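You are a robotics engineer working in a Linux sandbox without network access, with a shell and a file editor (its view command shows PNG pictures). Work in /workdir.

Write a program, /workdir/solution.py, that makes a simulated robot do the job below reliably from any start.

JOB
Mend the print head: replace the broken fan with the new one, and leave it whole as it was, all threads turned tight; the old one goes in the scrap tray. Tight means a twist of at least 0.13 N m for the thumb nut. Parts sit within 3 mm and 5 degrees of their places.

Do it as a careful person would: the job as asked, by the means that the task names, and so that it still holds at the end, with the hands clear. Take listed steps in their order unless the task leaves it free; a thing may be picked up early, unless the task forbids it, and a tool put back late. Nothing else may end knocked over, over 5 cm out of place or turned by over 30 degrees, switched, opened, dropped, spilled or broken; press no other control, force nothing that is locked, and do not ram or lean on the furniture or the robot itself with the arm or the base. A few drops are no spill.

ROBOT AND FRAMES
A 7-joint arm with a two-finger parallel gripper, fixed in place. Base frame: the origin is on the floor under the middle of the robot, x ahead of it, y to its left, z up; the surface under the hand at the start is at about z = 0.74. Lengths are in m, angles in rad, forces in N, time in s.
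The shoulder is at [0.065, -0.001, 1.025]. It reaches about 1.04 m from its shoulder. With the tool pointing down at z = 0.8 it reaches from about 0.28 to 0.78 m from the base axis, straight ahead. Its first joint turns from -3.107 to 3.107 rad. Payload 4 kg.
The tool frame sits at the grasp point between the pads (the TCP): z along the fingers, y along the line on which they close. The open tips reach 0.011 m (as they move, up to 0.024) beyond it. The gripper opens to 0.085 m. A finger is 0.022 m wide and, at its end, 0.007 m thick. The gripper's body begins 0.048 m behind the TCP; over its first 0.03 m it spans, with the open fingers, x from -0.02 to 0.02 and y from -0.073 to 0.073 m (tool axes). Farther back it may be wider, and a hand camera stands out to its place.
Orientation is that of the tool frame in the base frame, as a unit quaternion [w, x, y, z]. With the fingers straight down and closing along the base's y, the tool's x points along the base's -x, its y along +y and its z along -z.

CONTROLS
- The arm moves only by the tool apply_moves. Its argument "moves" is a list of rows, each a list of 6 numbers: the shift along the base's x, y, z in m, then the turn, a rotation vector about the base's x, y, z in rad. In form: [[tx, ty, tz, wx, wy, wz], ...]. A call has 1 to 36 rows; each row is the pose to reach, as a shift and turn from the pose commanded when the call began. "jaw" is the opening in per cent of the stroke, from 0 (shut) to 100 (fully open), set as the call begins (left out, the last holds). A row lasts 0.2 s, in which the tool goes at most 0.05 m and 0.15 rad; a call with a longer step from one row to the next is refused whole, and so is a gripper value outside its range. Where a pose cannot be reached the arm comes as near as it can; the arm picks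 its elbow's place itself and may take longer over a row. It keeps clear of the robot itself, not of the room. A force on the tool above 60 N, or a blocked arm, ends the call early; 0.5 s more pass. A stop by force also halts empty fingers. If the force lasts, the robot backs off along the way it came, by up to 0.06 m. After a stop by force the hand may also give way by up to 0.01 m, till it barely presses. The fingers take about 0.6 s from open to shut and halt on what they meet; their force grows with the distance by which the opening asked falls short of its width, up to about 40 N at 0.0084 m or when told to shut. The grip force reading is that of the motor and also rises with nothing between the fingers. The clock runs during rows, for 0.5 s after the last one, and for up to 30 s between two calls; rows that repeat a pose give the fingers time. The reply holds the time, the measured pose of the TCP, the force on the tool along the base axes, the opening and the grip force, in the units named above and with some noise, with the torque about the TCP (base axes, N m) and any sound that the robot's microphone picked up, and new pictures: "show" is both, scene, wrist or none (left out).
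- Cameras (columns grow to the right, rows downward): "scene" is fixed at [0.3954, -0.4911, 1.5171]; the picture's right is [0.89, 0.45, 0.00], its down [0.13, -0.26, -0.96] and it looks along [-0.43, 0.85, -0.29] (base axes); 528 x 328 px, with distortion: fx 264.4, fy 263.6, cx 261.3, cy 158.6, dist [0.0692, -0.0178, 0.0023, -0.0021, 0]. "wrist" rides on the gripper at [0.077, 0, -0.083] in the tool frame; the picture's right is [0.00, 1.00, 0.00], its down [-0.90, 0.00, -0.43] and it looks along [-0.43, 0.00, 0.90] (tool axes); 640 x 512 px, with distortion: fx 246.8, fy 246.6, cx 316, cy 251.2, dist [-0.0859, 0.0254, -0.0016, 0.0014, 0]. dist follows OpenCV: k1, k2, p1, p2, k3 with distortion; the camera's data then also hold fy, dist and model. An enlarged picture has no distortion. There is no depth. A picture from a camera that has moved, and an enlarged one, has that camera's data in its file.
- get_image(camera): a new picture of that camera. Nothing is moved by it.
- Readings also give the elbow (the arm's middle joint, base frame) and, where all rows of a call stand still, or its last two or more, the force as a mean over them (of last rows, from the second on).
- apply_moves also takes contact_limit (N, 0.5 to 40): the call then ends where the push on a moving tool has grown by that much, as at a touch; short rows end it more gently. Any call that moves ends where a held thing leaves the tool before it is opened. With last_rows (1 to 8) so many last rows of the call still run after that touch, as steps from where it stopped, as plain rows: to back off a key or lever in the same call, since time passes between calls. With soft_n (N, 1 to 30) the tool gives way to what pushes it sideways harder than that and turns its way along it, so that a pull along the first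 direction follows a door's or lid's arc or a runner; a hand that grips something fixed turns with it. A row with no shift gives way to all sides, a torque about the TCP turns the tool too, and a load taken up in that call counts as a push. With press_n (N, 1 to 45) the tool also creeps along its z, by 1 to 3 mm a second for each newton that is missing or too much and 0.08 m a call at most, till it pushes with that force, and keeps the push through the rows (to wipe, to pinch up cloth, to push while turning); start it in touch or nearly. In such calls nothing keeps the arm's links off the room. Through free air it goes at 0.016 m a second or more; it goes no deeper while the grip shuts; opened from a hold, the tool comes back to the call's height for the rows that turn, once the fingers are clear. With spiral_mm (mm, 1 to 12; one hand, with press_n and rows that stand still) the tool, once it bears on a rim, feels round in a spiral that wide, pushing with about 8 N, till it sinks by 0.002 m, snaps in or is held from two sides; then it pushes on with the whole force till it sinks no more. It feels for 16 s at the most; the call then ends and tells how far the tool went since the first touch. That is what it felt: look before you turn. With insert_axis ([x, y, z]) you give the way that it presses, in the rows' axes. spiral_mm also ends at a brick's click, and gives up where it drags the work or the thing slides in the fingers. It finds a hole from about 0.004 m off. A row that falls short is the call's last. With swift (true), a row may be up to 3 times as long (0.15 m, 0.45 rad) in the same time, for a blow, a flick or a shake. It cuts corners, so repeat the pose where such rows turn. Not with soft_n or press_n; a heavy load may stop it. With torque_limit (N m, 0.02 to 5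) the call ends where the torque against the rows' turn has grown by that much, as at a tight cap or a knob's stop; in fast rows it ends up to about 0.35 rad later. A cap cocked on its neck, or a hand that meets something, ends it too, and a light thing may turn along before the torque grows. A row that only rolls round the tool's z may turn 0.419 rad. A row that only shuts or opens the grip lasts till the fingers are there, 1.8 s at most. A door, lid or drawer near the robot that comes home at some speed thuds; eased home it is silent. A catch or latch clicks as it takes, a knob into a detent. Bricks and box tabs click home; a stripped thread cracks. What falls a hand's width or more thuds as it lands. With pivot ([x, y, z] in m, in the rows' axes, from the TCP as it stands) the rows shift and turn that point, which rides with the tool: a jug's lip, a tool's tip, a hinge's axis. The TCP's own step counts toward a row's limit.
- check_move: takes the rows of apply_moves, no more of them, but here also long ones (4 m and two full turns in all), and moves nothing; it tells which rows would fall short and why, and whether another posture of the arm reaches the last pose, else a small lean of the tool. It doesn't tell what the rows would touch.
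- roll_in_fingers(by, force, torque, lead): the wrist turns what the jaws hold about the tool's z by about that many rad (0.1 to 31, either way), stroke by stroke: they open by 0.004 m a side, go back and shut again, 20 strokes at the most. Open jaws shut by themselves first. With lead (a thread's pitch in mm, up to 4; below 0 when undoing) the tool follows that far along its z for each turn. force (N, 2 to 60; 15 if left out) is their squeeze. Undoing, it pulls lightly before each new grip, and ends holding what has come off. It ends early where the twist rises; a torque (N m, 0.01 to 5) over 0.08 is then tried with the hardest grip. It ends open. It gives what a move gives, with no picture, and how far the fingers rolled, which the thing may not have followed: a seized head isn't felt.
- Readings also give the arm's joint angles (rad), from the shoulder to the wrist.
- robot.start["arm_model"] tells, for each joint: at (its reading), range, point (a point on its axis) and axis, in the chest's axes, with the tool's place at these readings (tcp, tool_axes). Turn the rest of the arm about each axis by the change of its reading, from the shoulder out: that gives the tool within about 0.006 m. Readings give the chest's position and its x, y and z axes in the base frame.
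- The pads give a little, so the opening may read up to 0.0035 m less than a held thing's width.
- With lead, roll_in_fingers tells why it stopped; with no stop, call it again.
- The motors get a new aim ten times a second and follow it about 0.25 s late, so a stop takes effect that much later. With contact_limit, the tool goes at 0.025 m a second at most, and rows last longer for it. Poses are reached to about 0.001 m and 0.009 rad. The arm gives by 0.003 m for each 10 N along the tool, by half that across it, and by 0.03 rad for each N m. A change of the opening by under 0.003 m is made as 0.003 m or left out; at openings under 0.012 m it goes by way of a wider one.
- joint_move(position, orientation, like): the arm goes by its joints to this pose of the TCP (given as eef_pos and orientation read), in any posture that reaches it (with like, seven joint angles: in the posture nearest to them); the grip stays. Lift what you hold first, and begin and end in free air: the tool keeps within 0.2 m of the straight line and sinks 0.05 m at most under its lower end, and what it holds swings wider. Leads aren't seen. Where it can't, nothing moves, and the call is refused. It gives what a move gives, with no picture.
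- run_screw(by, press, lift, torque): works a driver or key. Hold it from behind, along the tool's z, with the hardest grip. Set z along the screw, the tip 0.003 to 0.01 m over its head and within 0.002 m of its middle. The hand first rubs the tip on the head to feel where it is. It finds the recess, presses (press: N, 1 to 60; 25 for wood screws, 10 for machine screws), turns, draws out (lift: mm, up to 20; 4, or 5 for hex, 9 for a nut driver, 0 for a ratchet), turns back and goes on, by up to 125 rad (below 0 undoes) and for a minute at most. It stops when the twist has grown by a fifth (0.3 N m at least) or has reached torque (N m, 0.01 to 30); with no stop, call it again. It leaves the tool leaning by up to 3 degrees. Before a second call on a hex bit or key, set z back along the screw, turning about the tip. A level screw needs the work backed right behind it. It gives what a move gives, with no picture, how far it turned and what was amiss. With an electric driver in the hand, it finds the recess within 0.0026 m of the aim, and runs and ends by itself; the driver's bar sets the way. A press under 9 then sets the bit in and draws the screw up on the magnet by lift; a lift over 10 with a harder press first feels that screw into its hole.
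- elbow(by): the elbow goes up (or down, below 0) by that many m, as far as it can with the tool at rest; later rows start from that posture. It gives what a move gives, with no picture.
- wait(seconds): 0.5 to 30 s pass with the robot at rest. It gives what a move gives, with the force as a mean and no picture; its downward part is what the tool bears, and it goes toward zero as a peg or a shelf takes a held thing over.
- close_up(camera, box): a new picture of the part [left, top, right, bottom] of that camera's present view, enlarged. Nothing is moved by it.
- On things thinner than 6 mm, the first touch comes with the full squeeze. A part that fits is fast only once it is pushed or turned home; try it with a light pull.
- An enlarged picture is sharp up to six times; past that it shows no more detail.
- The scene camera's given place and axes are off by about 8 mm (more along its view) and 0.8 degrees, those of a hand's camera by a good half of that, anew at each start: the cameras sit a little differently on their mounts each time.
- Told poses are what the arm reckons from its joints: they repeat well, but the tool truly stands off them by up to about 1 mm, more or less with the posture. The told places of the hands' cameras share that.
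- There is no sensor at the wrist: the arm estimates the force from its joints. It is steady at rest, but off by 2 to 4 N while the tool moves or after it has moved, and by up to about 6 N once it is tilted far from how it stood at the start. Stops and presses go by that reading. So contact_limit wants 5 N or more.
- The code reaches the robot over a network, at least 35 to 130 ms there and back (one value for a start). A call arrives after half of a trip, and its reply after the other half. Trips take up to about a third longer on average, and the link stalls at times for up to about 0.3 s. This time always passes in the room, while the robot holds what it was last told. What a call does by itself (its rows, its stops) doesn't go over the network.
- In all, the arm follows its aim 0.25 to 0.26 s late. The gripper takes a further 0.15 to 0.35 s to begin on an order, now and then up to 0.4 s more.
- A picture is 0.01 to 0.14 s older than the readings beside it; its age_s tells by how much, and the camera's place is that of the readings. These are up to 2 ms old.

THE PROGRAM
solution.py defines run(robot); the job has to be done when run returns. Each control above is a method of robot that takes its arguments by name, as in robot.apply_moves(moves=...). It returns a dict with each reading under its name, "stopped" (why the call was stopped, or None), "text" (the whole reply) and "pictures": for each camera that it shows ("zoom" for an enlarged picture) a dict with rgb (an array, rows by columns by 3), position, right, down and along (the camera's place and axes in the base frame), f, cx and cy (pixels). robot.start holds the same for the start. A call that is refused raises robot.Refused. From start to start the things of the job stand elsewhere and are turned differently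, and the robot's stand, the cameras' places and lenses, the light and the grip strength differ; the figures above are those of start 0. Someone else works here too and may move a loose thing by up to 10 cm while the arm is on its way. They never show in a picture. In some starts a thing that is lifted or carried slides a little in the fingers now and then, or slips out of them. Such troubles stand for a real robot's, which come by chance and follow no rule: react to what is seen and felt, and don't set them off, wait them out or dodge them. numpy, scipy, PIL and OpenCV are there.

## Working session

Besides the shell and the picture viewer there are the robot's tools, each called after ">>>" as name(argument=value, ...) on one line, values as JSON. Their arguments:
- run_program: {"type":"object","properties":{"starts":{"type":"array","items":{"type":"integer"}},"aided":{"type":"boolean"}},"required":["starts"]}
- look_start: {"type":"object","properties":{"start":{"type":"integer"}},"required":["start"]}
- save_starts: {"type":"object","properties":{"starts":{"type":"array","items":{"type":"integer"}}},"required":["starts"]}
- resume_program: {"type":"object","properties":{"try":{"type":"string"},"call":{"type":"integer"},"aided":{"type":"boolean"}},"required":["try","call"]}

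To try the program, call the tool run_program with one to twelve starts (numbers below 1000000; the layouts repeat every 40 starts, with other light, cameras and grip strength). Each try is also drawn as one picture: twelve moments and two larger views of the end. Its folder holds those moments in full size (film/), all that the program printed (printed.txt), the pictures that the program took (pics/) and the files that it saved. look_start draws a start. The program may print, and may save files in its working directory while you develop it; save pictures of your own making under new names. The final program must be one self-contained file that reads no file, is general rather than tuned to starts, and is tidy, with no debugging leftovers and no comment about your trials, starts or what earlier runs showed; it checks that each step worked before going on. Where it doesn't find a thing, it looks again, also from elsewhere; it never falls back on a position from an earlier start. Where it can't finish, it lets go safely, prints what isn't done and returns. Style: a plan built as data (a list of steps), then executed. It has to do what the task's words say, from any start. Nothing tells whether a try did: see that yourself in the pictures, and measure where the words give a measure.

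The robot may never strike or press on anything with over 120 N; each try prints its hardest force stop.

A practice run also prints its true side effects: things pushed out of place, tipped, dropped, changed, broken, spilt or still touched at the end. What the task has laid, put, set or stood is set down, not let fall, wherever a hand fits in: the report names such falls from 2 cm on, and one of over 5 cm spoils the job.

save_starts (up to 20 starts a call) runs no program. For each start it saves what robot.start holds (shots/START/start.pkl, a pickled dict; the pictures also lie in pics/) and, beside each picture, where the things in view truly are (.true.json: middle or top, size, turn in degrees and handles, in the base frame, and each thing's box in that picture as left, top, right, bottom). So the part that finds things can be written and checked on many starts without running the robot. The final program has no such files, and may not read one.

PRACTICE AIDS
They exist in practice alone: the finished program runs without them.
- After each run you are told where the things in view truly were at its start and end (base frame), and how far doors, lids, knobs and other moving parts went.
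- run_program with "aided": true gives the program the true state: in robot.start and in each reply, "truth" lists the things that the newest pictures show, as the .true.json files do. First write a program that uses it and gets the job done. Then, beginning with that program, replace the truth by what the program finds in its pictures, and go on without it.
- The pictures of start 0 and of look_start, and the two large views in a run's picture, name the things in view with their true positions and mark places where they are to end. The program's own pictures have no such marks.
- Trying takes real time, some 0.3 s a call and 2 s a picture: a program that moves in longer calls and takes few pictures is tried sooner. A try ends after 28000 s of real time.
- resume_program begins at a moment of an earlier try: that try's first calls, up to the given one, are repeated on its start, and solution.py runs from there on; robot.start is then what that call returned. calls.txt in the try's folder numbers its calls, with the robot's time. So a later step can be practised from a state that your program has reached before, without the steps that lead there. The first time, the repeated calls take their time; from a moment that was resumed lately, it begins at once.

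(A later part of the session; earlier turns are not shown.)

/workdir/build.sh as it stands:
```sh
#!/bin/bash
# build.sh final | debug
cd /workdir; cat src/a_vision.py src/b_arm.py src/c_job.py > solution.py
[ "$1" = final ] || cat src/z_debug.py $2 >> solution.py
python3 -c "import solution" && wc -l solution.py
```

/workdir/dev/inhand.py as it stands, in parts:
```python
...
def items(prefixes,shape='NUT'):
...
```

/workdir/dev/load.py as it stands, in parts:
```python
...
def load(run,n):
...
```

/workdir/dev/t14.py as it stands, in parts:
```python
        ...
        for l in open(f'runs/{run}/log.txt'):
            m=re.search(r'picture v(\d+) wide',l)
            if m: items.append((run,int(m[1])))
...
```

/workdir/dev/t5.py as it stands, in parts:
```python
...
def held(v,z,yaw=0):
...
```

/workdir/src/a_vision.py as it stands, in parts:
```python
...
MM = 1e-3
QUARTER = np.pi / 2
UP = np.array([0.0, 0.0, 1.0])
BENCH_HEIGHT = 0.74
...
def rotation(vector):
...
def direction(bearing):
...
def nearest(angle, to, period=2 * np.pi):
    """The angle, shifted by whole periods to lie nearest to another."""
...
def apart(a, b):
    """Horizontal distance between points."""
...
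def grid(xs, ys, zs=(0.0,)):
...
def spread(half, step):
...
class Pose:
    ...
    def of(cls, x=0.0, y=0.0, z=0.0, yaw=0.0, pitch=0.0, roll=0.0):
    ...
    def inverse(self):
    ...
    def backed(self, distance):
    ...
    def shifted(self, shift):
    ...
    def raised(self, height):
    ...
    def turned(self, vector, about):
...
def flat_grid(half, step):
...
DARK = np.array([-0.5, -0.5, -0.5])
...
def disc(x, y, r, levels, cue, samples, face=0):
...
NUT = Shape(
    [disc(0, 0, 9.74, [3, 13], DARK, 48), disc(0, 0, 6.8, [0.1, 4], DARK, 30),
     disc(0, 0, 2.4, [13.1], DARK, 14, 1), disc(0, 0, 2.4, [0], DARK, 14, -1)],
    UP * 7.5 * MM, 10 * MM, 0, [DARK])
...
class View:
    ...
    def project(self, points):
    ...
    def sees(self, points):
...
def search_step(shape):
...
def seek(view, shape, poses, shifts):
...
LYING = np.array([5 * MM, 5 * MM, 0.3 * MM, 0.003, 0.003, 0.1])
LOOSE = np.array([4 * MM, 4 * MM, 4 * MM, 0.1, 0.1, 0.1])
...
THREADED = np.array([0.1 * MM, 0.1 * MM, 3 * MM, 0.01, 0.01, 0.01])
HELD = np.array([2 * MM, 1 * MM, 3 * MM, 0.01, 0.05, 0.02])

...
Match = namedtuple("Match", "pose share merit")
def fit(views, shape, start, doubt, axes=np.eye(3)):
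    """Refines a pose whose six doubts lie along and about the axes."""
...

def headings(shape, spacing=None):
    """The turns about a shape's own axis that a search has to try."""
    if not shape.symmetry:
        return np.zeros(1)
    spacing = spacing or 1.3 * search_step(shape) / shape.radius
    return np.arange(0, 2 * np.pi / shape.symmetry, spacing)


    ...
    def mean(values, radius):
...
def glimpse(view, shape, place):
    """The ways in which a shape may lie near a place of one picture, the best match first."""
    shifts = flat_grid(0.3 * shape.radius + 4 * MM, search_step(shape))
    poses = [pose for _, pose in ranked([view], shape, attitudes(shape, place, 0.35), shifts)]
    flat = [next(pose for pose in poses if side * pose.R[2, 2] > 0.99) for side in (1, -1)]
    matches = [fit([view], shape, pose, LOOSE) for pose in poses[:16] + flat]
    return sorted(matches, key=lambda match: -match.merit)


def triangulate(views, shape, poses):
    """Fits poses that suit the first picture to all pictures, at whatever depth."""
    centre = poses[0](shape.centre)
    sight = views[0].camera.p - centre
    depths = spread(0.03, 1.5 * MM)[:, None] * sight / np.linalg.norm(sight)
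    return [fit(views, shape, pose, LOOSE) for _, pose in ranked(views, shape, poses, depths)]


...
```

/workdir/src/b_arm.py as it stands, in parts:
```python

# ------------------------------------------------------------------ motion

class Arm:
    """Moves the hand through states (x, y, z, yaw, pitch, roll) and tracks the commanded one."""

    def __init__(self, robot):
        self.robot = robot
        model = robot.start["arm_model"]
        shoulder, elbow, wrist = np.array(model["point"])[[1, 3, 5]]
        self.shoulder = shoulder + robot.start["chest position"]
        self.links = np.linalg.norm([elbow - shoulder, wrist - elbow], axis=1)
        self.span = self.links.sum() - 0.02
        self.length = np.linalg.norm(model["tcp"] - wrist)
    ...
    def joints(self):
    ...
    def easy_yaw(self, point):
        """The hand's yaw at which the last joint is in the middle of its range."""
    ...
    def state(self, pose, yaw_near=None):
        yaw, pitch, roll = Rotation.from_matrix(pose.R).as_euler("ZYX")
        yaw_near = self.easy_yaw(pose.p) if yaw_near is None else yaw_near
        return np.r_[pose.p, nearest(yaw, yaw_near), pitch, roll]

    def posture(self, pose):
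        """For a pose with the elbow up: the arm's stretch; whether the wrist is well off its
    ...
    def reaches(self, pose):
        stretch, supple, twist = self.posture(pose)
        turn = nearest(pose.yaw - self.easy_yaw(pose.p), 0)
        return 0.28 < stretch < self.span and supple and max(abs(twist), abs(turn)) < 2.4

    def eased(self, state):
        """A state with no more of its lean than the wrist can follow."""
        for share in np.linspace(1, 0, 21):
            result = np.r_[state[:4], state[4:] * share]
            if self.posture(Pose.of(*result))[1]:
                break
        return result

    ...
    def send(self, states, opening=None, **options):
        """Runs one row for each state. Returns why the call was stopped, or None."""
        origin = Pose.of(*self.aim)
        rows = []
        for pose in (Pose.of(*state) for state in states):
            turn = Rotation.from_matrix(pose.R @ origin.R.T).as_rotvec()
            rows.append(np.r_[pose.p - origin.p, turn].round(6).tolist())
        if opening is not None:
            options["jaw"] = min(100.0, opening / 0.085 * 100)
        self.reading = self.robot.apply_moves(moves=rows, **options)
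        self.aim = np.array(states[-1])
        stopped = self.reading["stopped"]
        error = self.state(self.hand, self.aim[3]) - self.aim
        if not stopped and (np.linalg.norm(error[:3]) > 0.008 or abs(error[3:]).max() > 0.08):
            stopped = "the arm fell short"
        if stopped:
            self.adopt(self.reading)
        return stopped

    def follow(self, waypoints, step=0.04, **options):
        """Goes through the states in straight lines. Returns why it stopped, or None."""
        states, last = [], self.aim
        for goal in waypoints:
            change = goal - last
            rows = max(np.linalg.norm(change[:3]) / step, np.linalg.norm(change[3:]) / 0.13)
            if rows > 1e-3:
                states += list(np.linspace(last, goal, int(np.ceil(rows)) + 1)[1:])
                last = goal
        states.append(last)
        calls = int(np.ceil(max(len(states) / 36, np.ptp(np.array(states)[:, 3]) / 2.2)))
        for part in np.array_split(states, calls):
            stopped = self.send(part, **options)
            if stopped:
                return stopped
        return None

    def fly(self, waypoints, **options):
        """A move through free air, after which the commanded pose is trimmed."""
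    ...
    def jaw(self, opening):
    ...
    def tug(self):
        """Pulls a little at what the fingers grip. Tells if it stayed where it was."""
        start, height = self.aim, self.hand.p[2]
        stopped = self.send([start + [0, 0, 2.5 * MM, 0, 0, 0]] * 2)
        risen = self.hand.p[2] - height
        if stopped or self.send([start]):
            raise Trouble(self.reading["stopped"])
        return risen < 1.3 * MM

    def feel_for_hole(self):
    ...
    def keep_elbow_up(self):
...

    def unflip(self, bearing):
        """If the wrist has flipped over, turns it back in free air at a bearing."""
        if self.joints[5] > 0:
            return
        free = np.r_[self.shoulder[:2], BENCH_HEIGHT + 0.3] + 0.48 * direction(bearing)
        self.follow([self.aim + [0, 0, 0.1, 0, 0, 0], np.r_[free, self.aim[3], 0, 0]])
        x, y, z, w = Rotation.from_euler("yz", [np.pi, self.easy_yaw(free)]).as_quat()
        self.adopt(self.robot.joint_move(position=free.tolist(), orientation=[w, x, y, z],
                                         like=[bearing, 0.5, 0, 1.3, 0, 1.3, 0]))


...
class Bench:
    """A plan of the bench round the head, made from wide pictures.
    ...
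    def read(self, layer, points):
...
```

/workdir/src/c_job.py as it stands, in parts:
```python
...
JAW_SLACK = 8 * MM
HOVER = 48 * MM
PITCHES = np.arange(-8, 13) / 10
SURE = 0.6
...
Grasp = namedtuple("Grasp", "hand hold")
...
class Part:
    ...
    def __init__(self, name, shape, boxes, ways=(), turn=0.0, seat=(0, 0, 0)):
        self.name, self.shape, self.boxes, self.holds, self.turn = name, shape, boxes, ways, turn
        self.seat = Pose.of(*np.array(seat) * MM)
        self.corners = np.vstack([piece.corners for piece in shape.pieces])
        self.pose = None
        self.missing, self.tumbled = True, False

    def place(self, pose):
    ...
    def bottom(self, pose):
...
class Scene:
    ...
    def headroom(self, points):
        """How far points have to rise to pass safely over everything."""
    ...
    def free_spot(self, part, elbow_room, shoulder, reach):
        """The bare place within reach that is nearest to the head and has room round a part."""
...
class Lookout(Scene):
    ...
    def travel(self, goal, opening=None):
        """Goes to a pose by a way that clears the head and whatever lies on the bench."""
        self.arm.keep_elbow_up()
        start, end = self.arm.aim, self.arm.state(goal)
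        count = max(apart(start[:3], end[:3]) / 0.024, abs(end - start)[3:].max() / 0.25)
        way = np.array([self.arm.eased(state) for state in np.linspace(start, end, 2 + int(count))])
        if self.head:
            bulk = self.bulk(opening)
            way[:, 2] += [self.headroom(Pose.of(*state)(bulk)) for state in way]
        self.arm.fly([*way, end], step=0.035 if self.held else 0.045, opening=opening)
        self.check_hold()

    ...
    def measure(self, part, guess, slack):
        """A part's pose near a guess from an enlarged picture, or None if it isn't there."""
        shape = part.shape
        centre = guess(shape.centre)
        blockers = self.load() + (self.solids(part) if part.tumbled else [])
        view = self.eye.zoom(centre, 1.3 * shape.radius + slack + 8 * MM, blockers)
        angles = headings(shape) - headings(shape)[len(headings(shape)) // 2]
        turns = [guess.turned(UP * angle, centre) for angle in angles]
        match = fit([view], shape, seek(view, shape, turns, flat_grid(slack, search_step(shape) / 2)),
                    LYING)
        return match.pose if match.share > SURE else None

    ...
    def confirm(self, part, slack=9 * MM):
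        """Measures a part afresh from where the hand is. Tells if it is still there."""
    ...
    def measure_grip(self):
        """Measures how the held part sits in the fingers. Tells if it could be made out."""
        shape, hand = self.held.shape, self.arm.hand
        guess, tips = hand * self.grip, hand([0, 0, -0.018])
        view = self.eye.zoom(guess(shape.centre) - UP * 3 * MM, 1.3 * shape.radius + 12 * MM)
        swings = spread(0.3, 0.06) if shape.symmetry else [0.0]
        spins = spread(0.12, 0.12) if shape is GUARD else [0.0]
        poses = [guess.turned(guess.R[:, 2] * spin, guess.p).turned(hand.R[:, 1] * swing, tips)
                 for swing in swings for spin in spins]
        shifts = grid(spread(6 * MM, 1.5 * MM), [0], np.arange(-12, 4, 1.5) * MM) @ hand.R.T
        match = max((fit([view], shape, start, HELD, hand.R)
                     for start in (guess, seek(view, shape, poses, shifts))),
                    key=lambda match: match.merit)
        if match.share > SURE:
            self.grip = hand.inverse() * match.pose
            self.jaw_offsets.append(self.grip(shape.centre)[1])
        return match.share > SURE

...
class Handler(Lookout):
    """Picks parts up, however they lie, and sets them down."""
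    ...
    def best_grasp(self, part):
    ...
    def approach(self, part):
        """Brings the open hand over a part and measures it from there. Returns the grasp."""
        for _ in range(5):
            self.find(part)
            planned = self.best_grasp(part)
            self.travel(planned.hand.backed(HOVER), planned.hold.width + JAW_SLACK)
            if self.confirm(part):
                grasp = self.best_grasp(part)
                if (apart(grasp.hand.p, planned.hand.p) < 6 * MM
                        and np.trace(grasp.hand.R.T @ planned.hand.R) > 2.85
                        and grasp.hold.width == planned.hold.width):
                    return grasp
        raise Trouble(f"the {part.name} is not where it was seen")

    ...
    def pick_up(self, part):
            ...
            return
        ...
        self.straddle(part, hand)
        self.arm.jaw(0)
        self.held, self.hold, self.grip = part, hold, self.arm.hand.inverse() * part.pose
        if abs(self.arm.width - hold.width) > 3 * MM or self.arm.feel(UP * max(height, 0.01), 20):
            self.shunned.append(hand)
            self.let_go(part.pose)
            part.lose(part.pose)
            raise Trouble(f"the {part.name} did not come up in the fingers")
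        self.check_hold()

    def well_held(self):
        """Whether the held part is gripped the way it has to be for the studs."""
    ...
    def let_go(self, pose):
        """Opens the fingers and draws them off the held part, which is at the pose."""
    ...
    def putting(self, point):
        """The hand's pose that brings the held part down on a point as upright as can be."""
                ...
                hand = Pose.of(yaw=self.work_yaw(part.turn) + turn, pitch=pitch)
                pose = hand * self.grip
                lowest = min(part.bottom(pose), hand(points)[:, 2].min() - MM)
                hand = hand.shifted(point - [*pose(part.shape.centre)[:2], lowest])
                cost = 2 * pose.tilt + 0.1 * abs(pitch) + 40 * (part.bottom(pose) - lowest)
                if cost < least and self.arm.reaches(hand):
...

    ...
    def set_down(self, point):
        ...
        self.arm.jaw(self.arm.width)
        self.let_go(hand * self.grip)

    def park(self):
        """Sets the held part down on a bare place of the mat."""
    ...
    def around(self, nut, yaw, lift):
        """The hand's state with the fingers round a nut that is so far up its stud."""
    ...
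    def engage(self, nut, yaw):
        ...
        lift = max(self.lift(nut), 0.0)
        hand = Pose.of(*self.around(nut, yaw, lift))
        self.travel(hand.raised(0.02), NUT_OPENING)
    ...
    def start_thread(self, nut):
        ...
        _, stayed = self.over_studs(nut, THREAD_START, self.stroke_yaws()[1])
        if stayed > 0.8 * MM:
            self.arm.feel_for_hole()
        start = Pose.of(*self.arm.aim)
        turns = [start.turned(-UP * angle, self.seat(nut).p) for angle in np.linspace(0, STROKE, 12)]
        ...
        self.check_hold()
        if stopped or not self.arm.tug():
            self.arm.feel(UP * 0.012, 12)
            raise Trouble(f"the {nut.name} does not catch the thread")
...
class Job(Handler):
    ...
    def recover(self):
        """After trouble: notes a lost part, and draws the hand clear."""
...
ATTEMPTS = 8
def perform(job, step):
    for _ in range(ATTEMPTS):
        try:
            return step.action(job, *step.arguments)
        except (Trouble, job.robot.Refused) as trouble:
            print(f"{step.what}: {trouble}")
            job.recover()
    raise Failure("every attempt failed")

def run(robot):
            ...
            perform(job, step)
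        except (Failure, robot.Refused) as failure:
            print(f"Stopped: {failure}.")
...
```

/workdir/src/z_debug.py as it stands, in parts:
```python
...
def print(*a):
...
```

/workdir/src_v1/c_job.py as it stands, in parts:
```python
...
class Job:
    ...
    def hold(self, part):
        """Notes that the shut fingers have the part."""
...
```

```bash
cd /workdir && cat src/z_debug.py dev/drop.py dev/load.py; ls dev runs | head -150; nproc
```

```text
# ================= development logging (not part of the final program) =================
import pickle as _pk, traceback as _tb
np.set_printoptions(precision=1, suppress=True, linewidth=200)
_S = dict(n=0, calls=0, job=None, t=0.0, pic=None)
import builtins as _bi
def _log(*a):
    with open('log.txt', 'a') as f: _bi.print(*a, file=f)
def print(*a):
    _log('>>', *a); _bi.print(f"[{_S['calls']}]", *a)
class _Proxy:
    def __init__(s, r): s._r = r; s.start = r.start; s.Refused = r.Refused
    def __getattr__(s, name):
        f = getattr(s._r, name)
        def call(**kw):
            _S['calls'] += 1
            r = f(**kw)
            if name in ('get_image', 'close_up'):
                _S['pic'] = list(r['pictures'].values())[0]; _S['truth'] = r.get('truth')
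            else:
                _S['t'] = r['time']
                o = {k: (round(v, 3) if isinstance(v, float) else v) for k, v in kw.items() if k != 'moves'}
                m = kw.get('moves', [[0]*6]); tail = ' | '.join(r['text'].split('chest axes')[-1].split('\n')[1:])
                j = _S['job']; p = np.array(r['eef_pos']); p = j.head.local(p) if j and j.head else p
                _log(f"  #{_S['calls']} {r['time']:.0f}s {name[:5]} n={len(m)} d={np.array(m[-1][:3])*1e3} {o} -> {p*1e3} w={r['grip_width']*1e3:.1f} F={r['ft_force']} Tz={r['ft_torque'][2]} j3={r['joint angles'][2]:.1f} j5={r['joint angles'][4]:.1f} j6={r['joint angles'][5]:.1f} j7={r['joint angles'][6]:.1f} {(r['stopped'] or '')[:60]} {tail[:150] if 'stopped in row' not in tail or 'heard' in tail else ''}")
            return r
        return call
def _rel(p):
    j = _S['job']; q = j.head.inverse() * p if j and j.head else p
    return f"{q.p*1e3} yaw={np.degrees(q.yaw):.1f} tilt={np.degrees(q.tilt):.1f}"
_view0 = Eye.view
def _view(self, picture, blockers):
    v = _view0(self, picture, blockers); _S['n'] += 1; j = _S['job']
    d = dict(picture=picture, mount=self.mount, blockers=[(b[0].p, b[0].R, b[1]) for b in v.blockers], truth=_S.get('truth'), call=_S['calls'],
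             reading={k: x for k, x in self.arm.reading.items() if k not in ('pictures', 'truth')}, head=(j.head.p, j.head.R) if j and j.head else None,
             parts={k: (p.pose.p, p.pose.R, p.missing) for k, p in j.parts.items() if p.pose} if j else {}, held=j.held.name if j and j.held else None)
    _pk.dump(d, open(f"v{_S['n']:03d}.pkl", 'wb')); v.number = _S['n']
    _log(f"  #{_S['calls']} picture v{_S['n']:03d} {'wide' if 'dist' in picture else 'zoom'}")
    return v
Eye.view = _view
_fit0 = fit
def _name(shape): return [k for k, v in globals().items() if v is shape and k.isupper()][0]
def fit(views, shape, start, doubt, axes=np.eye(3)):
    m = _fit0(views, shape, start, doubt, axes)
    if doubt is LOOSE: return m
    j = _S['job']; extra = ''
    if j.held and j.held.shape is shape: g = j.arm.hand.inverse() * m.pose; extra = f" in hand {g.p*1e3} tilt={np.degrees(g.tilt):.1f} (was {j.grip.p*1e3})"
    _log(f"    fit v{views[0].number:03d} {_name(shape)} share={m.share:.2f} {_rel(m.pose)}{extra}")
    return m
_gl0 = glimpse
def glimpse(view, shape, place):
    r = _gl0(view, shape, place); m = r[0]
    _log(f"    glimpse v{view.number:03d} {_name(shape)} at {_S['job'].head.local(place)*1e3} share={m.share:.2f} merit={m.merit:.0f} {_rel(m.pose)}")
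    _pk.dump(dict(place=place, shape=_name(shape)), open(f"g{view.number:03d}.pkl", 'wb'))
    return r
_bm0 = triangulate
def triangulate(views, shape, poses):
    ms = _bm0(views, shape, poses); m = max(ms, key=lambda m: m.merit)
    _log(f"    examine {[v.number for v in views]} {_name(shape)} share={m.share:.2f} merit={m.merit:.0f} {_rel(m.pose)} centre={_S['job'].head.local(m.pose(shape.centre))*1e3} | truth {_tr(shape)}")
    return ms
_pl0 = Part.place
def _pl(self, pose):
    _pl0(self, pose)
    if self.tumbled: _log(f"    placed {self.name} {_rel(pose)}")
Part.place = _pl
def _tr(shape):
    n = dict(NUT='thumb nut', GUARD='fan guard', NEW_FAN='new fan', OLD_FAN='broken fan', TRAY='scrap tray')[_name(shape)]
    return [(_S['job'].head.local(t['centre']) * 1e3, t.get('tilt')) for t in _S.get('truth') or [] if t['name'] == n and 'centre' in t]
_bg0 = Handler.best_grasp
def _bg(self, part):
    g = _bg0(self, part)
    if not self.on_studs(part):
        st = self.arm.state(g.hand); _log(f"    grasp {part.name} w={g.hold.width*1e3:.0f} yaw-easy={st[3]-self.arm.easy_yaw(g.hand.p):.2f} pitch={st[4]:.2f} roll={st[5]:.2f} part tilt={part.pose.tilt:.2f}")
    return g
Handler.best_grasp = _bg
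_pt0 = Handler.putting
def _pt(self, point):
    h = _pt0(self, point); st = self.arm.state(h)
    _log(f"    putting {self.held.name} at {self.head.local(point)*1e3} yaw-easy={st[3]-self.arm.easy_yaw(h.p):.2f} pitch={st[4]:.2f} part tilt={(h*self.grip).tilt:.2f}")
    return h
Handler.putting = _pt
_cal0 = Eye.calibrate
def _cal(self, s, h):
    r = _cal0(self, s, h); _log(f"    mount {self.mount*1e3} head {r[0].p*1e3} yaw {np.degrees(r[0].yaw):.2f} err {r[1]*1e3:.2f}"); return r
Eye.calibrate = _cal
_init0 = Job.__init__
def _init(self, robot): _S['job'] = None; _init0(self, robot); _S['job'] = self
Job.__init__ = _init
_perform0 = perform
def perform(job, step):
    _log(f"== {step.what} (t={_S['t']:.0f}, call {_S['calls']})")
    st = {k: v for k, v in job.__dict__.items() if k not in ('robot', 'arm', 'eye', 'bench')}
    return _perform0(job, step)
_run0 = run
def run(robot):
    _S.update(n=0, calls=0, job=None, t=0.0)
    try: _run0(_Proxy(robot))
    except Exception: print('CRASH', _tb.format_exc())

# ---- dev only: forced drops
import zlib as _z
_D = dict(rng=None, left=0)
_follow0 = Arm.follow
def _follow(self, waypoints, step=0.04, **o):
    j = _S['job']
    if _D['rng'] is None:
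        _D['rng'] = np.random.default_rng(_z.crc32(j.eye.first.image.tobytes()) + SALT); _D['left'] = DROPS; _D['done'] = {}
    rng = _D['rng']
    if j.held and len(waypoints) > 1 and _D['left'] > 0 and j.well_held() and _D['done'].get(j.held.name, 0) < PER_PART and rng.random() < CHANCE:
        _D['left'] -= 1; _D['done'][j.held.name] = _D['done'].get(j.held.name, 0) + 1
        k = rng.integers(1, len(waypoints) + 1)
        _follow0(self, waypoints[:k], step, **o)
        if rng.random() < WILD:
            a = self.aim + [0, 0, 0.04, 0, 0, 0]; b = a + [0, 0, 0, 0, rng.uniform(0.6, 1.1), 0]
            _follow0(self, [a, b], step)
        print(f'(forced drop of the {j.held.name} at {j.head.local((self.hand * j.grip).p) * 1e3})')
        self.send([self.aim] * 3, self.width + 0.02); self.send([self.aim + [0, 0, .015, 0, 0, 0]] * 2); self.send([self.aim] * 2, 0)
        self.aim = self.aim; return 'the held thing left the tool'
    return _follow0(self, waypoints, step, **o)
Arm.follow = _follow
SALT, DROPS, PER_PART, CHANCE, WILD = 1, 6, 2, 0.6, 0.3
from common import *
import importlib.util
src=''.join(open(f'/workdir/src/{n}.py').read() for n in ('a_vision','b_arm','c_job'))
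exec(compile(src,'sol','exec'),globals())
def load(run,n):
    d=pickle.load(open(f'/workdir/runs/{run}/v{n:03d}.pkl','rb'))
    v=View(d['picture'],d['mount'],[(Pose(p,R),b) for p,R,b in d['blockers']]); v.d=d
    v.head=Pose(*d['head']) if d['head'] else None
    return v
def rel(v,p):
    q=v.head.inverse()*p; return f"{q.p*1e3} yaw={np.degrees(q.yaw):.1f} tilt={np.degrees(q.tilt):.1f}"
def draw(v,shape,pose,col=(0,0,255),im=None):
    im=bgr(v) if im is None else im
    pts,_,_=outline(v,shape,pose); return dots(im,v.project(pose(pts)),col,24)
dev:
brief.py
common.py
drop.py
ev.py
exam.pkl
inhand.pkl
inhand.py
lib0.py
lib1.py
lib2.py
load.py
m0.npy
m1.npy
mont.py
ortho0.py
p_torque.py
p_torque2.py
ripple.py
show.py
t1.py
t10.py
t11.py
t12.py
t13.py
t14.py
t15.py
t16.py
t17.py
t18.py
t19.py
t2.py
t20.py
t21.py
t22.py
t23.py
t24.py
t25.py
t26.py
t3.py
t4.py
t5.py
t6.py
t7.py
t8.py
t9.py
tight.py
truth.py
vis0.py
vis1.py
wides.pkl

runs:
002_start1
004_start0
005_start0
006_start0
007_start0
008_start0
009_start0
010_start0
011_start0
012_start0
013_start0
014_start2
014_start21
014_start33
014_start36
014_start5
014_start9
015_start11
015_start12
015_start13
015_start14
015_start15
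015_start2
015_start5
015_start9
016_start13
016_start14
016_start2
016_start9
017_start5
018_start5
019_start2
019_start21
019_start33
019_start36
019_start7
019_start9
020_start10
020_start2
020_start24
020_start35
020_start36
020_start9
021_start10
022_start1
022_start3
022_start5
022_start6
022_start7
022_start8
023_start7
024_start1
024_start3
024_start5
024_start6
024_start7
024_start8
2
```

```bash
cd /workdir && cp -r src src_v4 && cat dev/t26.py dev/t23.py dev/inhand.py dev/ev.py dev/common.py; cat dev/t21.py
```

```text
from load import *
import re,os
out=[]
for run in ('024_start5','024_start7','024_start8','024_start6','022_start5','022_start3','022_start8'):
    if not os.path.exists(f'runs/{run}/log.txt'): continue
    for l in open(f'runs/{run}/log.txt'):
        m=re.search(r'examine \[(.*?)\] NUT share=(\S+) merit=(\S+) \[(.*?)\] yaw=(\S+) tilt=(\S+) centre=\[(.*?)\] \| truth (.*)',l)
        if not m: continue
        ns=[int(x) for x in m.group(1).split(',')]; vs=[load(run,n) for n in ns]
        p,c=(np.array(m.group(k).split(),float) for k in (4,7)); ax=(c-p)/np.linalg.norm(c-p)
        pose=vs[0].head*Pose.of(*p*MM,np.arctan2(ax[1],ax[0]),np.arccos(ax[2]))
        tr=[np.array(x.split(','),float) for x in re.findall(r'array\(\[(.*?)\]',m.group(8))]
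        err=min([np.linalg.norm(t-c) for t in tr]+[99])
        out.append((run,ns,float(m.group(2)),float(m.group(3)),err,pose.p,pose.R))
        pts=NUT.pieces[0].corners; cen=pts.mean(0); pts=np.vstack([cen+(pts-cen)*k for k in (.85,.65,.4)])
        res=[]
        for v in vs:
            col=v.colours(v.project(pose(pts))); ch=np.linalg.norm(col-col.mean(1,keepdims=True)-np.median(col-col.mean(1,keepdims=True),0),axis=1); b=col.mean(1)-np.median(col.mean(1))
            res.append((np.mean(ch>.1),np.mean(b>.5),np.median(col.mean(1))))
        res=np.array(res)
        print(run[2:],ns[0],m.group(2),m.group(3),f'err {err:.0f}','chroma',res[:,0],'bright',res[:,1],'lvl',res[:,2])
pickle.dump(out,open('dev/exam.pkl','wb'))
from inhand import *
data=pickle.load(open('dev/inhand.pkl','rb'))
def nut(r): return NUT._replace(pieces=[disc(0,0,r,[3,13],DARK,48),*NUT.pieces[1:]])
def mg(v,shape,grip,doubt,sym):
    hand=handp(v); guess,tips=hand*grip,hand([0,0,-.018])
    swings = spread(0.3, 0.06) if sym else [0.0]
    poses=[guess.turned(hand.R[:,1]*s,tips) for s in swings]
    shifts=grid([0],[0],np.arange(-12,7,1.)*MM)@hand.R.T
    m=max((fit([v],shape,s,doubt,hand.R) for s in (guess,seek(v,shape,poses,shifts))),key=lambda m:m.merit)
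    return (hand.inverse()*m.pose),m.share
N=[(d,load(d[1],d[2])) for d in data if d[0]=='NUT' and abs(d[3]-d[4])[0]<3]
for r in (9.74,9.5):
  for dx in (2,0.3,0.15):
    E=[]
    for d,v in N:
        g,sh=mg(v,nut(r),Pose(np.r_[0,d[4][1:]]*MM,np.eye(3)),np.array([dx*MM,MM,3*MM,.01,.05,.02]),0); E.append([*(g.p*1e3-d[3]),sh])
    E=np.array(E); print(r,dx,'mean',E.mean(0),'sd',E.std(0),'max',abs(E[:,:3]).max(0),'minshare',E[:,3].min())
print('prior only', np.std([d[3] for d,v in N],0),np.mean([d[3] for d,v in N],0))
from load import *
import re,os
def items(prefixes,shape='NUT'):
    out=[]
    for run in sorted(os.listdir('runs')):
        if run[:3] not in prefixes or not os.path.exists(f'runs/{run}/log.txt'): continue
        seen=set()
        for l in open(f'runs/{run}/log.txt'):
            m=re.search(r'fit v(\d+) '+shape+r' share=(\S+) .* in hand \[(.*?)\] tilt=(\S+) \(was \[(.*?)\]',l)
            if m and m.group(1) not in seen:
                seen.add(m.group(1)); out.append((run,int(m.group(1)),float(m.group(2)),np.array(m.group(3).split(),float),float(m.group(4)),np.array(m.group(5).split(),float)))
    return out
def handp(v):
    r=v.d['reading']; q=r['orientation']; return Pose(r['eef_pos'],Rotation.from_quat([*q[1:],q[0]]).as_matrix()*[-1,1,-1])
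if __name__=='__main__':
    for sh in ('NUT','GUARD','NEW_FAN'):
        print(sh)
        for pre in ('020','022','024'):
            it=[i for i in items([pre],sh) if i[4]<10]
            print(pre,' '.join(f"({(i[3]-i[5])[0]:.1f},{(i[3]-i[5])[2]:.1f})" for i in it))
import sys,re
# vision and planning events only
for run in sys.argv[1].split(','):
    print('#####',run); cur=0
    a=int(sys.argv[2]) if len(sys.argv)>2 else 0; b=int(sys.argv[3]) if len(sys.argv)>3 else 10**9
    for l in open(f'runs/{run}/log.txt'):
        m=re.match(r'\s*#(\d+)',l)
        if m: cur=int(m.group(1)); continue
        if a<=cur<=b and 'mount [' not in l and 'HEAD' not in l: print(cur,re.sub(r'\s+',' ',l).replace('[ ','[').replace('array','')[:230])
import sys,pickle,glob,time; sys.path[:0]=['/workdir/src','/workdir/dev']
import numpy as np, cv2
np.set_printoptions(precision=2,suppress=True,linewidth=170)
from truth import truth
def mont(ims,cols,sc=1,out='pics/a.png'):
    ims=list(ims)
    while len(ims)%cols: ims.append(0*ims[0])
    cv2.imwrite(out,cv2.resize(np.vstack([np.hstack(ims[i:i+cols]) for i in range(0,len(ims),cols)]),None,fx=sc,fy=sc,interpolation=cv2.INTER_AREA))
def bgr(v): return np.clip(np.exp(v.image)-12,0,255).astype(np.uint8)[:,:,::-1].copy()
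def dots(im,uv,col=(0,0,255),r=16):
    for q in uv: cv2.circle(im,tuple(np.int32(np.clip(q,-1e4,1e4)*16)),r,col,-1,cv2.LINE_AA,4)
    return im
def handof(S,r):
    q=r['orientation']; return S.Pose(r['eef_pos'],S.Rotation.from_quat([*q[1:],q[0]]).as_matrix()@np.diag([-1.,1,-1]))
import re,os,numpy as np
def P(l): return np.array(re.search(r'-> \[(.*?)\]',l).group(1).split(),float)
def F(l): return float(re.search(r'F=\[(.*?)\]',l).group(1).split(',')[2])
for run in sorted(os.listdir('runs')):
    if run[:3] not in ('018','019','020','022','024') or not os.path.exists(f'runs/{run}/log.txt'): continue
    L=[l for l in open(f'runs/{run}/log.txt')]
    for i,l in enumerate(L):
        if re.search(r'n=2 d=\[ ?0\. +0\. +2\.5\]',l) and 'n=12' in L[i-1]:
            z0,z1,z2=P(L[i-2])[2],P(L[i-1])[2],P(l)[2]
            nxt=next((x for x in L[i:i+14] if 'fit' in x or '>>' in x),'').strip()
            zo=P(L[i+2])[2]
            print(run,'spiral' if 'spiral' in L[i-2] else '      ',f"touch {z0} turned {z1} F {F(L[i-1])} tug {z2} F {F(l)} rise {z2-z1:.1f} open {zo} lag {zo+2.5-z2:.1f}",re.search(r'w=\S+',l).group(0),re.sub(r'\s+',' ',nxt)[:75])
```

```bash
cd /workdir && cat > /tmp/ed.py <<'EOF'
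import re
def sub(path, old, new, count=1):
    s = open(path).read()
    assert s.count(old) >= 1, (path, old)
    if count == 1: assert s.count(old) == 1, ('multi', path, old)
    open(path, 'w').write(s.replace(old, new))
A, B, C, Z = ('/workdir/src/' + n + '.py' for n in ('a_vision', 'b_arm', 'c_job', 'z_debug'))
EOF
cat > /tmp/e1.py <<'EOF'
exec(open('/tmp/ed.py').read())
# vision
sub(A, "disc(0, 0, 9.74, [3, 13], DARK, 48)", "disc(0, 0, 9.55, [3, 13], DARK, 48)")
sub(A, "HELD = np.array([2 * MM, 1 * MM,", "HELD = np.array([0.35 * MM, 1 * MM,")
sub(A, '''def headings(shape, spacing=None):''', '''def best_fit(view, shape, starts, doubt, axes=np.eye(3)):
    """The best of the fits from several starts, given as pairs (trust, pose)."""
    matches = [(trust, fit([view], shape, start, doubt, axes)) for trust, start in starts]
    return max(matches, key=lambda entry: entry[0] * entry[1].merit)[1]


def loose_fit(views, shape, start):
    """A fit that is free every way. A nut counts for less where it is not all of one hue."""
    pose, share, merit = fit(views, shape, start, LOOSE)
    if shape is not NUT:
        return Match(pose, share, merit)
    rim = shape.pieces[0].corners
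    inside = pose(np.vstack([rim.mean(0) + (rim - rim.mean(0)) * k for k in (0.85, 0.65, 0.4)]))
    strays = []
    for view in views:
        colours = view.colours(view.project(inside))
        hues = colours - colours.mean(1, keepdims=True)
        strays += list(view.sees(inside)
                       & (np.linalg.norm(hues - np.median(hues, axis=0), axis=1) > 0.1))
    purity = np.interp(np.mean(strays), [0.12, 0.5], [1, 0.25])
    return Match(pose, share * purity, merit * purity)


def headings(shape, spacing=None):''')
sub(A, "matches = [fit([view], shape, pose, LOOSE) for pose in poses[:16] + flat]", "matches = [loose_fit([view], shape, pose) for pose in poses[:16] + flat]")
sub(A, "return [fit(views, shape, pose, LOOSE) for _, pose", "return [loose_fit(views, shape, pose) for _, pose")

# arm
sub(B, '''class Arm:
    """Moves the hand through states (x, y, z, yaw, pitch, roll) and tracks the commanded one."""
''', '''def pose_at(state):
    """The pose of a state: x, y, z, a yaw, and then a lean about the base's x and y."""
    return Pose(state[:3], rotation([*state[4:], 0]) @ rotation(UP * state[3]))


class Arm:
    """Moves the hand through states and keeps track of the commanded one."""
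''')
sub(B, '''        yaw, pitch, roll = Rotation.from_matrix(pose.R).as_euler("ZYX")
        yaw_near = self.easy_yaw(pose.p) if yaw_near is None else yaw_near
        return np.r_[pose.p, nearest(yaw, yaw_near), pitch, roll]
''', '''        lean = np.cross(UP, pose.R[:, 2]) / np.sinc(pose.tilt / np.pi)
        yaw_near = self.easy_yaw(pose.p) if yaw_near is None else yaw_near
        return np.r_[pose.p, nearest(pose.turned(-lean, pose.p).yaw, yaw_near), lean[:2]]
''')
sub(B, '''        stretch, supple, twist = self.posture(pose)
        turn = nearest(pose.yaw - self.easy_yaw(pose.p), 0)
        return 0.28 < stretch < self.span and supple and max(abs(twist), abs(turn)) < 2.4
''', '''        """Whether the hand gets to a pose and can back off from it."""
        for place in (pose, pose.backed(HOVER)):
            stretch, supple, twist = self.posture(place)
            turn = self.state(place)[3] - self.easy_yaw(place.p)
            if not (0.28 < stretch < self.span and supple
                    and abs(nearest(twist, turn)) < 2.6 and abs(turn) < 2.9):
                return False
        return True
''')
sub(B, "# ------------------------------------------------------------------ motion\n\n", "# ------------------------------------------------------------------ motion\n\nHOVER = 48 * MM\n\n\n")
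sub(C, "HOVER = 48 * MM\n", "")
sub(B, "self.posture(Pose.of(*result))[1]", "self.posture(pose_at(result))[1]")
sub(B, '''        origin = Pose.of(*self.aim)
        rows = []
        for pose in (Pose.of(*state) for state in states):''', '''        origin = pose_at(self.aim)
        rows = []
        for pose in map(pose_at, states):''')
sub(B, '''            rows = max(np.linalg.norm(change[:3]) / step, np.linalg.norm(change[3:]) / 0.13)
''', '''            turn = abs(change[3]) + np.linalg.norm(change[4:])
            rows = max(np.linalg.norm(change[:3]) / step, turn / 0.14)
''')
sub(B, "np.ptp(np.array(states)[:, 3]) / 2.2)))", "np.ptp(states, axis=0)[3:].sum() / 2.4)))")
sub(B, '''        stopped = self.send([start + [0, 0, 2.5 * MM, 0, 0, 0]] * 2)
''', '''        stopped = self.send([np.r_[start[:2], height + 2.2 * MM, start[3:]]] * 2)
''')
sub(B, "return risen < 1.3 * MM", "return risen < 0.8 * MM")
sub(B, '''    def unflip(self, bearing):
        """If the wrist has flipped over, turns it back in free air at a bearing."""
        if self.joints[5] > 0:
            return
        free = np.r_[self.shoulder[:2], BENCH_HEIGHT + 0.3] + 0.48 * direction(bearing)
        self.follow([self.aim + [0, 0, 0.1, 0, 0, 0], np.r_[free, self.aim[3], 0, 0]])
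''', '''    def unflip(self):
        """If the wrist has flipped over, turns it back in free air."""
        if self.joints[5] > 0:
            return
        bearing = min(self.easy_yaw(self.hand.p) + np.pi, 1.0)
        free = np.r_[self.shoulder[:2], BENCH_HEIGHT + 0.3] + 0.48 * direction(bearing)
        self.fly([self.aim + [0, 0, 0.1, 0, 0, 0]])
        self.fly([np.r_[free, self.aim[3] - self.joints[6] / 2, 0, 0]])
''')

# job
sub(C, "PITCHES = np.arange(-8, 13) / 10", "PITCHES = np.arange(-8, 15) / 10")
sub(C, "        self.arm.keep_elbow_up()\n", "        self.arm.unflip()\n        self.arm.keep_elbow_up()\n")
sub(C, "self.headroom(Pose.of(*state)(bulk))", "self.headroom(pose_at(state)(bulk))")
sub(C, '''        match = fit([view], shape, seek(view, shape, turns, flat_grid(slack, search_step(shape) / 2)),
                    LYING)
''', '''        found = seek(view, shape, turns, flat_grid(slack, search_step(shape) / 2))
        match = best_fit(view, shape, [(1.0, guess), (0.9, found)], LYING)
''')
sub(C, '''        shifts = grid(spread(6 * MM, 1.5 * MM), [0], np.arange(-12, 4, 1.5) * MM) @ hand.R.T
        match = max((fit([view], shape, start, HELD, hand.R)
                     for start in (guess, seek(view, shape, poses, shifts))),
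                    key=lambda match: match.merit)
''', '''        starts = [(1.0, guess)]
        for trust, slack in ((0.95, 0.0), (0.8, 6 * MM)):
            shifts = grid(spread(slack, 1.5 * MM), [0], np.arange(-12, 8) * MM) @ hand.R.T
            starts.append((trust, seek(view, shape, poses, shifts)))
        match = best_fit(view, shape, starts, HELD, hand.R)
''')
sub(C, '''            planned = self.best_grasp(part)
            self.travel(planned.hand.backed(HOVER), planned.hold.width + JAW_SLACK)
            if self.confirm(part):
                grasp = self.best_grasp(part)
                if (apart(grasp.hand.p, planned.hand.p) < 6 * MM
                        and np.trace(grasp.hand.R.T @ planned.hand.R) > 2.85
                        and grasp.hold.width == planned.hold.width):
                    return grasp
''', '''            planned, hold = self.best_grasp(part)
            self.travel(planned.backed(HOVER), hold.width + JAW_SLACK)
            grip = part.pose.inverse() * planned
            if self.confirm(part):
                hand = part.pose * grip
                if apart(hand.p, planned.p) < 4 * MM and np.trace(hand.R.T @ planned.R) > 2.97:
                    return Grasp(hand, hold)
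''')
sub(C, '''        self.arm.jaw(0)
        self.held, self.hold, self.grip = part, hold,''', '''        self.arm.jaw(0)
        for _ in range(2):
            if self.arm.width > hold.width + MM:
                # The part is wedged askew; it rights itself when the jaws let it.
                self.arm.jaw(self.arm.width + 4 * MM)
                self.arm.jaw(0)
        self.held, self.hold, self.grip = part, hold,''')
sub(C, '''        self.let_go(hand * self.grip)

    def park''', '''        pose = hand * self.grip
        self.let_go(pose.raised(point[2] - self.held.bottom(pose)))

    def park''')
sub(C, "hand = Pose.of(*self.around(nut, yaw, lift))", "hand = pose_at(self.around(nut, yaw, lift))")
sub(C, "start = Pose.of(*self.arm.aim)", "start = pose_at(self.arm.aim)")
sub(C, '''        if stayed > 0.8 * MM:
            self.arm.feel_for_hole()
        start''', '''        if stayed > 0.8 * MM or nut.balked:
            self.arm.feel_for_hole()
        start''')
sub(C, '''        if stopped or not self.arm.tug():
            self.arm.feel''', '''        nut.balked = bool(stopped) or not self.arm.tug()
        if nut.balked:
            self.arm.feel''')
sub(C, "self.missing, self.tumbled = True, False\n", "self.missing, self.tumbled, self.balked = True, False, False\n")
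sub(C, '''        if self.head:
            self.arm.unflip(self.arm.easy_yaw(self.head.p) + np.pi)
''', '')
sub(C, '''    for _ in range(ATTEMPTS):
        try:
            return step.action(job, *step.arguments)
        except (Trouble, job.robot.Refused) as trouble:
            print(f"{step.what}: {trouble}")
            job.recover()
''', '''    for attempt in range(ATTEMPTS):
        try:
            if attempt:
                job.recover()
            return step.action(job, *step.arguments)
        except (Trouble, job.robot.Refused) as trouble:
            print(f"{step.what}: {trouble}")
''')
sub(C, "except (Failure, robot.Refused) as failure:", "except Failure as failure:")
sub(Z, 'pitch={st[4]:.2f} roll={st[5]:.2f} part tilt', 'pitch={-np.arcsin(g.hand.R[2,0]):.2f} roll={g.hand.R[2,1]:.2f} part tilt')
sub(Z, 'pitch={st[4]:.2f} part tilt', 'pitch={-np.arcsin(h.R[2,0]):.2f} part tilt')
sub('/workdir/dev/drop.py', "b = a + [0, 0, 0, 0, rng.uniform(0.6, 1.1), 0]", "b = a + np.r_[0, 0, 0, 0, direction(self.easy_yaw(a[:3]) + QUARTER)[:2] * rng.uniform(0.5, 0.9)]")
EOF
python3 /tmp/e1.py && grep -n "Pose.of(\*" src/*.py && ./build.sh debug dev/drop.py; cat dev/t16.py dev/t15.py
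```

```text
src/a_vision.py:90:        return Pose.of(*self.p, self.yaw)
src/a_vision.py:444:    spins = [Pose.of(*-shape.centre).turned(UP * yaw, np.zeros(3))
src/a_vision.py:502:        return Pose.of(*pose.p, np.arctan2(pose.R[1, 2], pose.R[0, 2]), pose.tilt)
src/b_arm.py:219:        level = Pose.of(*head.p[:2], BENCH_HEIGHT, head.yaw)
src/c_job.py:48:        self.seat = Pose.of(*np.array(seat) * MM)
src/c_job.py:195:        pose = self.arm.leaned(Pose.of(*point, yaw, pitch) * Pose.of(ahead, 0, height), point)
src/c_job.py:290:        guess = Pose.of(*self.seat(part).p[:2], part.pose.p[2], part.pose.yaw)
src/c_job.py:407:        return Pose.of(*frame.p, frame.yaw, 0, roll) * Pose.of(pitch=pitch) * offset
src/c_job.py:448:            pose = Pose.of(*part.pose.p, yaw - hold.frame.yaw)
src/c_job.py:450:                pose = Pose.of(*pose.p, nearest(part.pose.yaw, pose.yaw, QUARTER))
src/c_job.py:524:            part.place(Pose.of(*pose(part.shape.centre)[:2], part.bottom(pose), pose.yaw))
src/c_job.py:594:        pose = Pose.of(*seat.p[:2], self.head.p[2] + height, yaw + self.grip.yaw)
src/c_job.py:596:            pose = Pose.of(*pose.p, nearest(seat.yaw, pose.yaw, QUARTER))
src/c_job.py:609:        pose = Pose.of(*self.seat(nut).raised(lift).p, yaw)
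1765 solution.py
from load import *
import os,json
data=[]
for run in sorted(os.listdir('runs')):
    if run[:3] in ('019','020','022') and os.path.exists(f'runs/{run}/v001.pkl'):
        for n in (1,2,3,4,5):
            try: v=load(run,n)
            except Exception: continue
            if v.head or 'dist' not in v.d['picture']: continue
            tr=[t for t in v.d['truth'] or [] if t['name']=='broken fan']
            if tr: data.append((f'{run}:{n}',v,np.array(tr[0]['centre'])))
for s in range(40):
    d=pickle.load(open(f'shots/{s}/start.pkl','rb'))
    t=json.load(open(f'shots/{s}/pics/000_wrist.true.json')); t=t if isinstance(t,list) else t.get('things',t)
    tr=[e for e in t if e['name']=='broken fan']
    if not tr: continue
    q=d['orientation']; hand=Pose(d['eef_pos'],Rotation.from_quat([*q[1:],q[0]]).as_matrix()*[-1,1,-1])
    v=View(d['pictures']['wrist'],np.zeros(6),[(hand,hand_boxes(.085))]); c=np.array(tr[0].get('centre') or tr[0]['middle'])
    if v.sees(np.r_[c[:2],.76]+flat_grid(.08,.02)).mean()>.85: data.append((f's{s}',v,c))
print(len(data))
for cues in ([BEIGE,WARM],):
    H=HEAD._replace(cues=cues); out=[]
    for tag,v,c in data:
        pl=blobs(v,H,BENCH_HEIGHT+.018,np.median(v.image,axis=(0,1)))
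        e=[apart(p,c)*1e3 for p in pl]; k=int(np.argmin(e))
        cd=candidates(v,H,pl[:12]); e2=[round(apart(p.p,c)*1e3) for p in cd[:3]]
        out.append(f"{tag[-9:]}:{k},{e[k]:.0f},{e2}"+(' !!' if not e2 or e2[0]>18 else ''))
    print(len(cues),sum('!!' in o for o in out),'; '.join(out))
from load import *
items=pickle.load(open('dev/wides.pkl','rb'))
names={'thumb nut':NUT,'fan guard':GUARD,'new fan':NEW_FAN,'broken fan':OLD_FAN,'scrap tray':TRAY}
stat={}
benches={}
for run,n in items:
    v=load(run,n)
    if not v.head:
        tr=[t for t in v.d['truth'] if t['name']=='broken fan']
        pl=blobs(v,HEAD,BENCH_HEIGHT+.018,np.median(v.image,axis=(0,1)))
        c=candidates(v,HEAD,pl[:6])
        print(run,n,'head',[round(apart(p.p,tr[0]['centre'])*1e3) for p in c[:2]] if tr else None); continue
    if run not in benches:
        w=[k for r,k in items if r==run and k>=n][:3]; vs=[load(run,k) for k in w[1:3]]
        if len(vs)<2: continue
        benches[run]=Bench(vs[0].head,vs,np.array([.065,0,1.025]))
    if n%2 and run in('022_start1','022_start3','022_start5','022_start7') and n>70: continue
    sc=Scene(); sc.head=v.head; sc.bench=benches[run]
    for k,(p,R,miss) in v.d['parts'].items(): sc.parts[k].pose=Pose(p,R); sc.parts[k].missing=miss
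    if v.d['held'] or not v.d['parts']: continue
    for key,part in sc.parts.items():
        if not part.missing: continue
        nm='thumb nut' if 'nut' in key else 'fan guard' if key=='guard' else key
        tr=[t for t in v.d['truth'] if t['name']==nm and ('centre' in t or 'top' in t)]
        if nm=='thumb nut':
            o=[q for q in sc.others(part) if q.shape is NUT]
            tr=[t for t in tr if all(apart(t['centre'],q.pose.p)>.01 for q in o)]
        if not tr: continue
        c=np.array(tr[0].get('centre') or tr[0]['top'])
        if not v.sees(c[None])[0]: continue
        part.tumbled=part.pose is not None
        sc.__class__=Lookout
        pl=sc.places(part,v)
        s=(c-v.camera.p); s/=np.linalg.norm(s)
        e=[np.linalg.norm(np.cross(p-c,s))*1e3 for p in pl]
        lim=(0.3*part.shape.radius+4*MM)*1e3+3
        rank=next((k for k,x in enumerate(e) if x<lim),None)
        cd=candidates(v,part.shape,pl[:20])
        e2=[np.linalg.norm(np.cross(p(part.shape.centre)-c,s))*1e3 for p in cd]
        r2=next((k for k,x in enumerate(e2) if x<lim),None)
        print(run,n,key,'tilt',tr[0].get('tilt'),'of',len(pl),'rank',rank,'err',round(min(e+[999])),'| contrast rank',r2,round(min(e2+[999])))
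```

```bash
cd /workdir && cat > dev/t27.py <<'EOF'
from load import *
import os,re,types
def scene(run):
    s=int(run.split('start')[1])%40
    d=pickle.load(open(f'shots/{s}/start.pkl','rb'))
    J=Handler(types.SimpleNamespace(start=d))
    L=open(f'runs/{run}/log.txt').read()
    seg=L.split('== find the scrap tray')[1].split('== take off')[0]
    ws=[int(x) for x in re.findall(r'picture v(\d+) wide',seg)][:2]
    vs=[load(run,n) for n in ws]; J.head=vs[0].head; J.bench=Bench(J.head,vs,J.arm.shoulder)
    n=int(re.findall(r'picture v(\d+)',L.split('== take off the fan guard')[1])[0]); v=load(run,n)
    for k,(p,R,miss) in v.d['parts'].items(): J.parts[k].place(Pose(p,R)); J.parts[k].missing=miss
    return J
if __name__=='__main__':
  rng=np.random.default_rng(0)
  for run in ('024_start1','024_start6','024_start7','020_start2','019_start21','019_start33','020_start24'):
    J=scene(run); g=J.parts['guard']
    for trial in range(2):
        pt=J.free_spot(g,0.03,J.arm.shoulder,J.arm.span-.03)
        pose=Pose.of(yaw=rng.uniform(0,6))*Pose.of(roll=np.pi-0.45); pose=pose.shifted(pt-[0,0,g.bottom(pose)]); g.place(pose)
        out=f'{run} r={apart(pt,J.arm.shoulder):.2f} '
        for k in range(3):
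            t=time.time()
            hand,hold=J.best_grasp(g); J.held,J.hold,J.grip=g,hold,hand.inverse()*g.pose
            out+=f'| grasp w={hold.width*1e3:.0f} pitch={-np.arcsin(hand.R[2,0]):.2f} turn={J.arm.state(hand)[3]-J.arm.easy_yaw(hand.p):.1f} '
            if J.well_held(): out+='WELL'; break
            p=J.free_spot(g,0.06,J.arm.shoulder,J.arm.span-.03); h=J.putting(p); q=h*J.grip; J.held=None
            out+=f'put pitch={-np.arcsin(h.R[2,0]):.2f} turn={J.arm.state(h)[3]-J.arm.easy_yaw(h.p):.1f} tilt={np.degrees(q.tilt):.0f} ({time.time()-t:.1f}s)'
            if q.tilt<1.33: g.place(Pose.of(*p,q.yaw))
            else: out+=' FAIL'; break
        J.held=None
        print(out)
EOF
python3 dev/t27.py
```

```text
024_start1 r=0.57 | grasp w=51 pitch=-0.40 turn=1.3 put pitch=0.90 turn=1.2 tilt=80 (0.7s) FAIL
024_start1 r=0.57 | grasp w=51 pitch=-0.50 turn=-0.9 put pitch=0.90 turn=1.2 tilt=74 (0.8s)| grasp w=14 pitch=-0.00 turn=-1.2 WELL
024_start6 r=0.62 | grasp w=51 pitch=-0.20 turn=-2.2 put pitch=1.20 turn=-1.0 tilt=74 (0.7s)| grasp w=14 pitch=-0.00 turn=-1.8 WELL
024_start6 r=0.62 | grasp w=51 pitch=-0.20 turn=-2.4 put pitch=1.20 turn=-1.0 tilt=74 (0.6s)| grasp w=14 pitch=-0.00 turn=-1.8 WELL
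024_start7 r=0.59 | grasp w=51 pitch=-0.70 turn=2.5 put pitch=1.00 turn=-1.1 tilt=57 (0.4s)| grasp w=14 pitch=-0.00 turn=-1.8 WELL
024_start7 r=0.59 | grasp w=51 pitch=0.30 turn=-0.1 put pitch=-0.80 turn=-1.9 tilt=91 (0.1s) FAIL
020_start2 r=0.63 | grasp w=51 pitch=-0.30 turn=1.1 put pitch=1.00 turn=-1.3 tilt=80 (0.5s) FAIL
020_start2 r=0.63 | grasp w=51 pitch=-0.70 turn=1.8 put pitch=0.90 turn=-1.3 tilt=63 (0.4s)| grasp w=14 pitch=-0.00 turn=-2.1 WELL
019_start21 r=0.68 | grasp w=51 pitch=0.00 turn=0.4 put pitch=1.10 turn=-1.1 tilt=91 (0.3s) FAIL
019_start21 r=0.68 | grasp w=51 pitch=-0.70 turn=2.7 put pitch=1.10 turn=-1.1 tilt=51 (0.4s)| grasp w=14 pitch=-0.00 turn=-1.8 WELL
019_start33 r=0.52 | grasp w=51 pitch=-0.70 turn=2.2 put pitch=1.20 turn=-1.5 tilt=45 (0.4s)| grasp w=14 pitch=-0.00 turn=-0.7 WELL
019_start33 r=0.52 | grasp w=51 pitch=-0.50 turn=-2.7 put pitch=1.20 turn=-1.5 tilt=57 (0.5s)| grasp w=14 pitch=-0.00 turn=-0.7 WELL
020_start24 r=0.59 | grasp w=51 pitch=-0.70 turn=2.6 put pitch=1.00 turn=-0.9 tilt=57 (0.4s)| grasp w=14 pitch=-0.00 turn=-1.7 WELL
020_start24 r=0.59 | grasp w=51 pitch=-0.80 turn=-2.3 put pitch=1.00 turn=-0.9 tilt=51 (0.5s)| grasp w=14 pitch=-0.00 turn=-1.7 WELL
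```

```bash
cd /workdir && ./build.sh debug
```

```text
1742 solution.py
```

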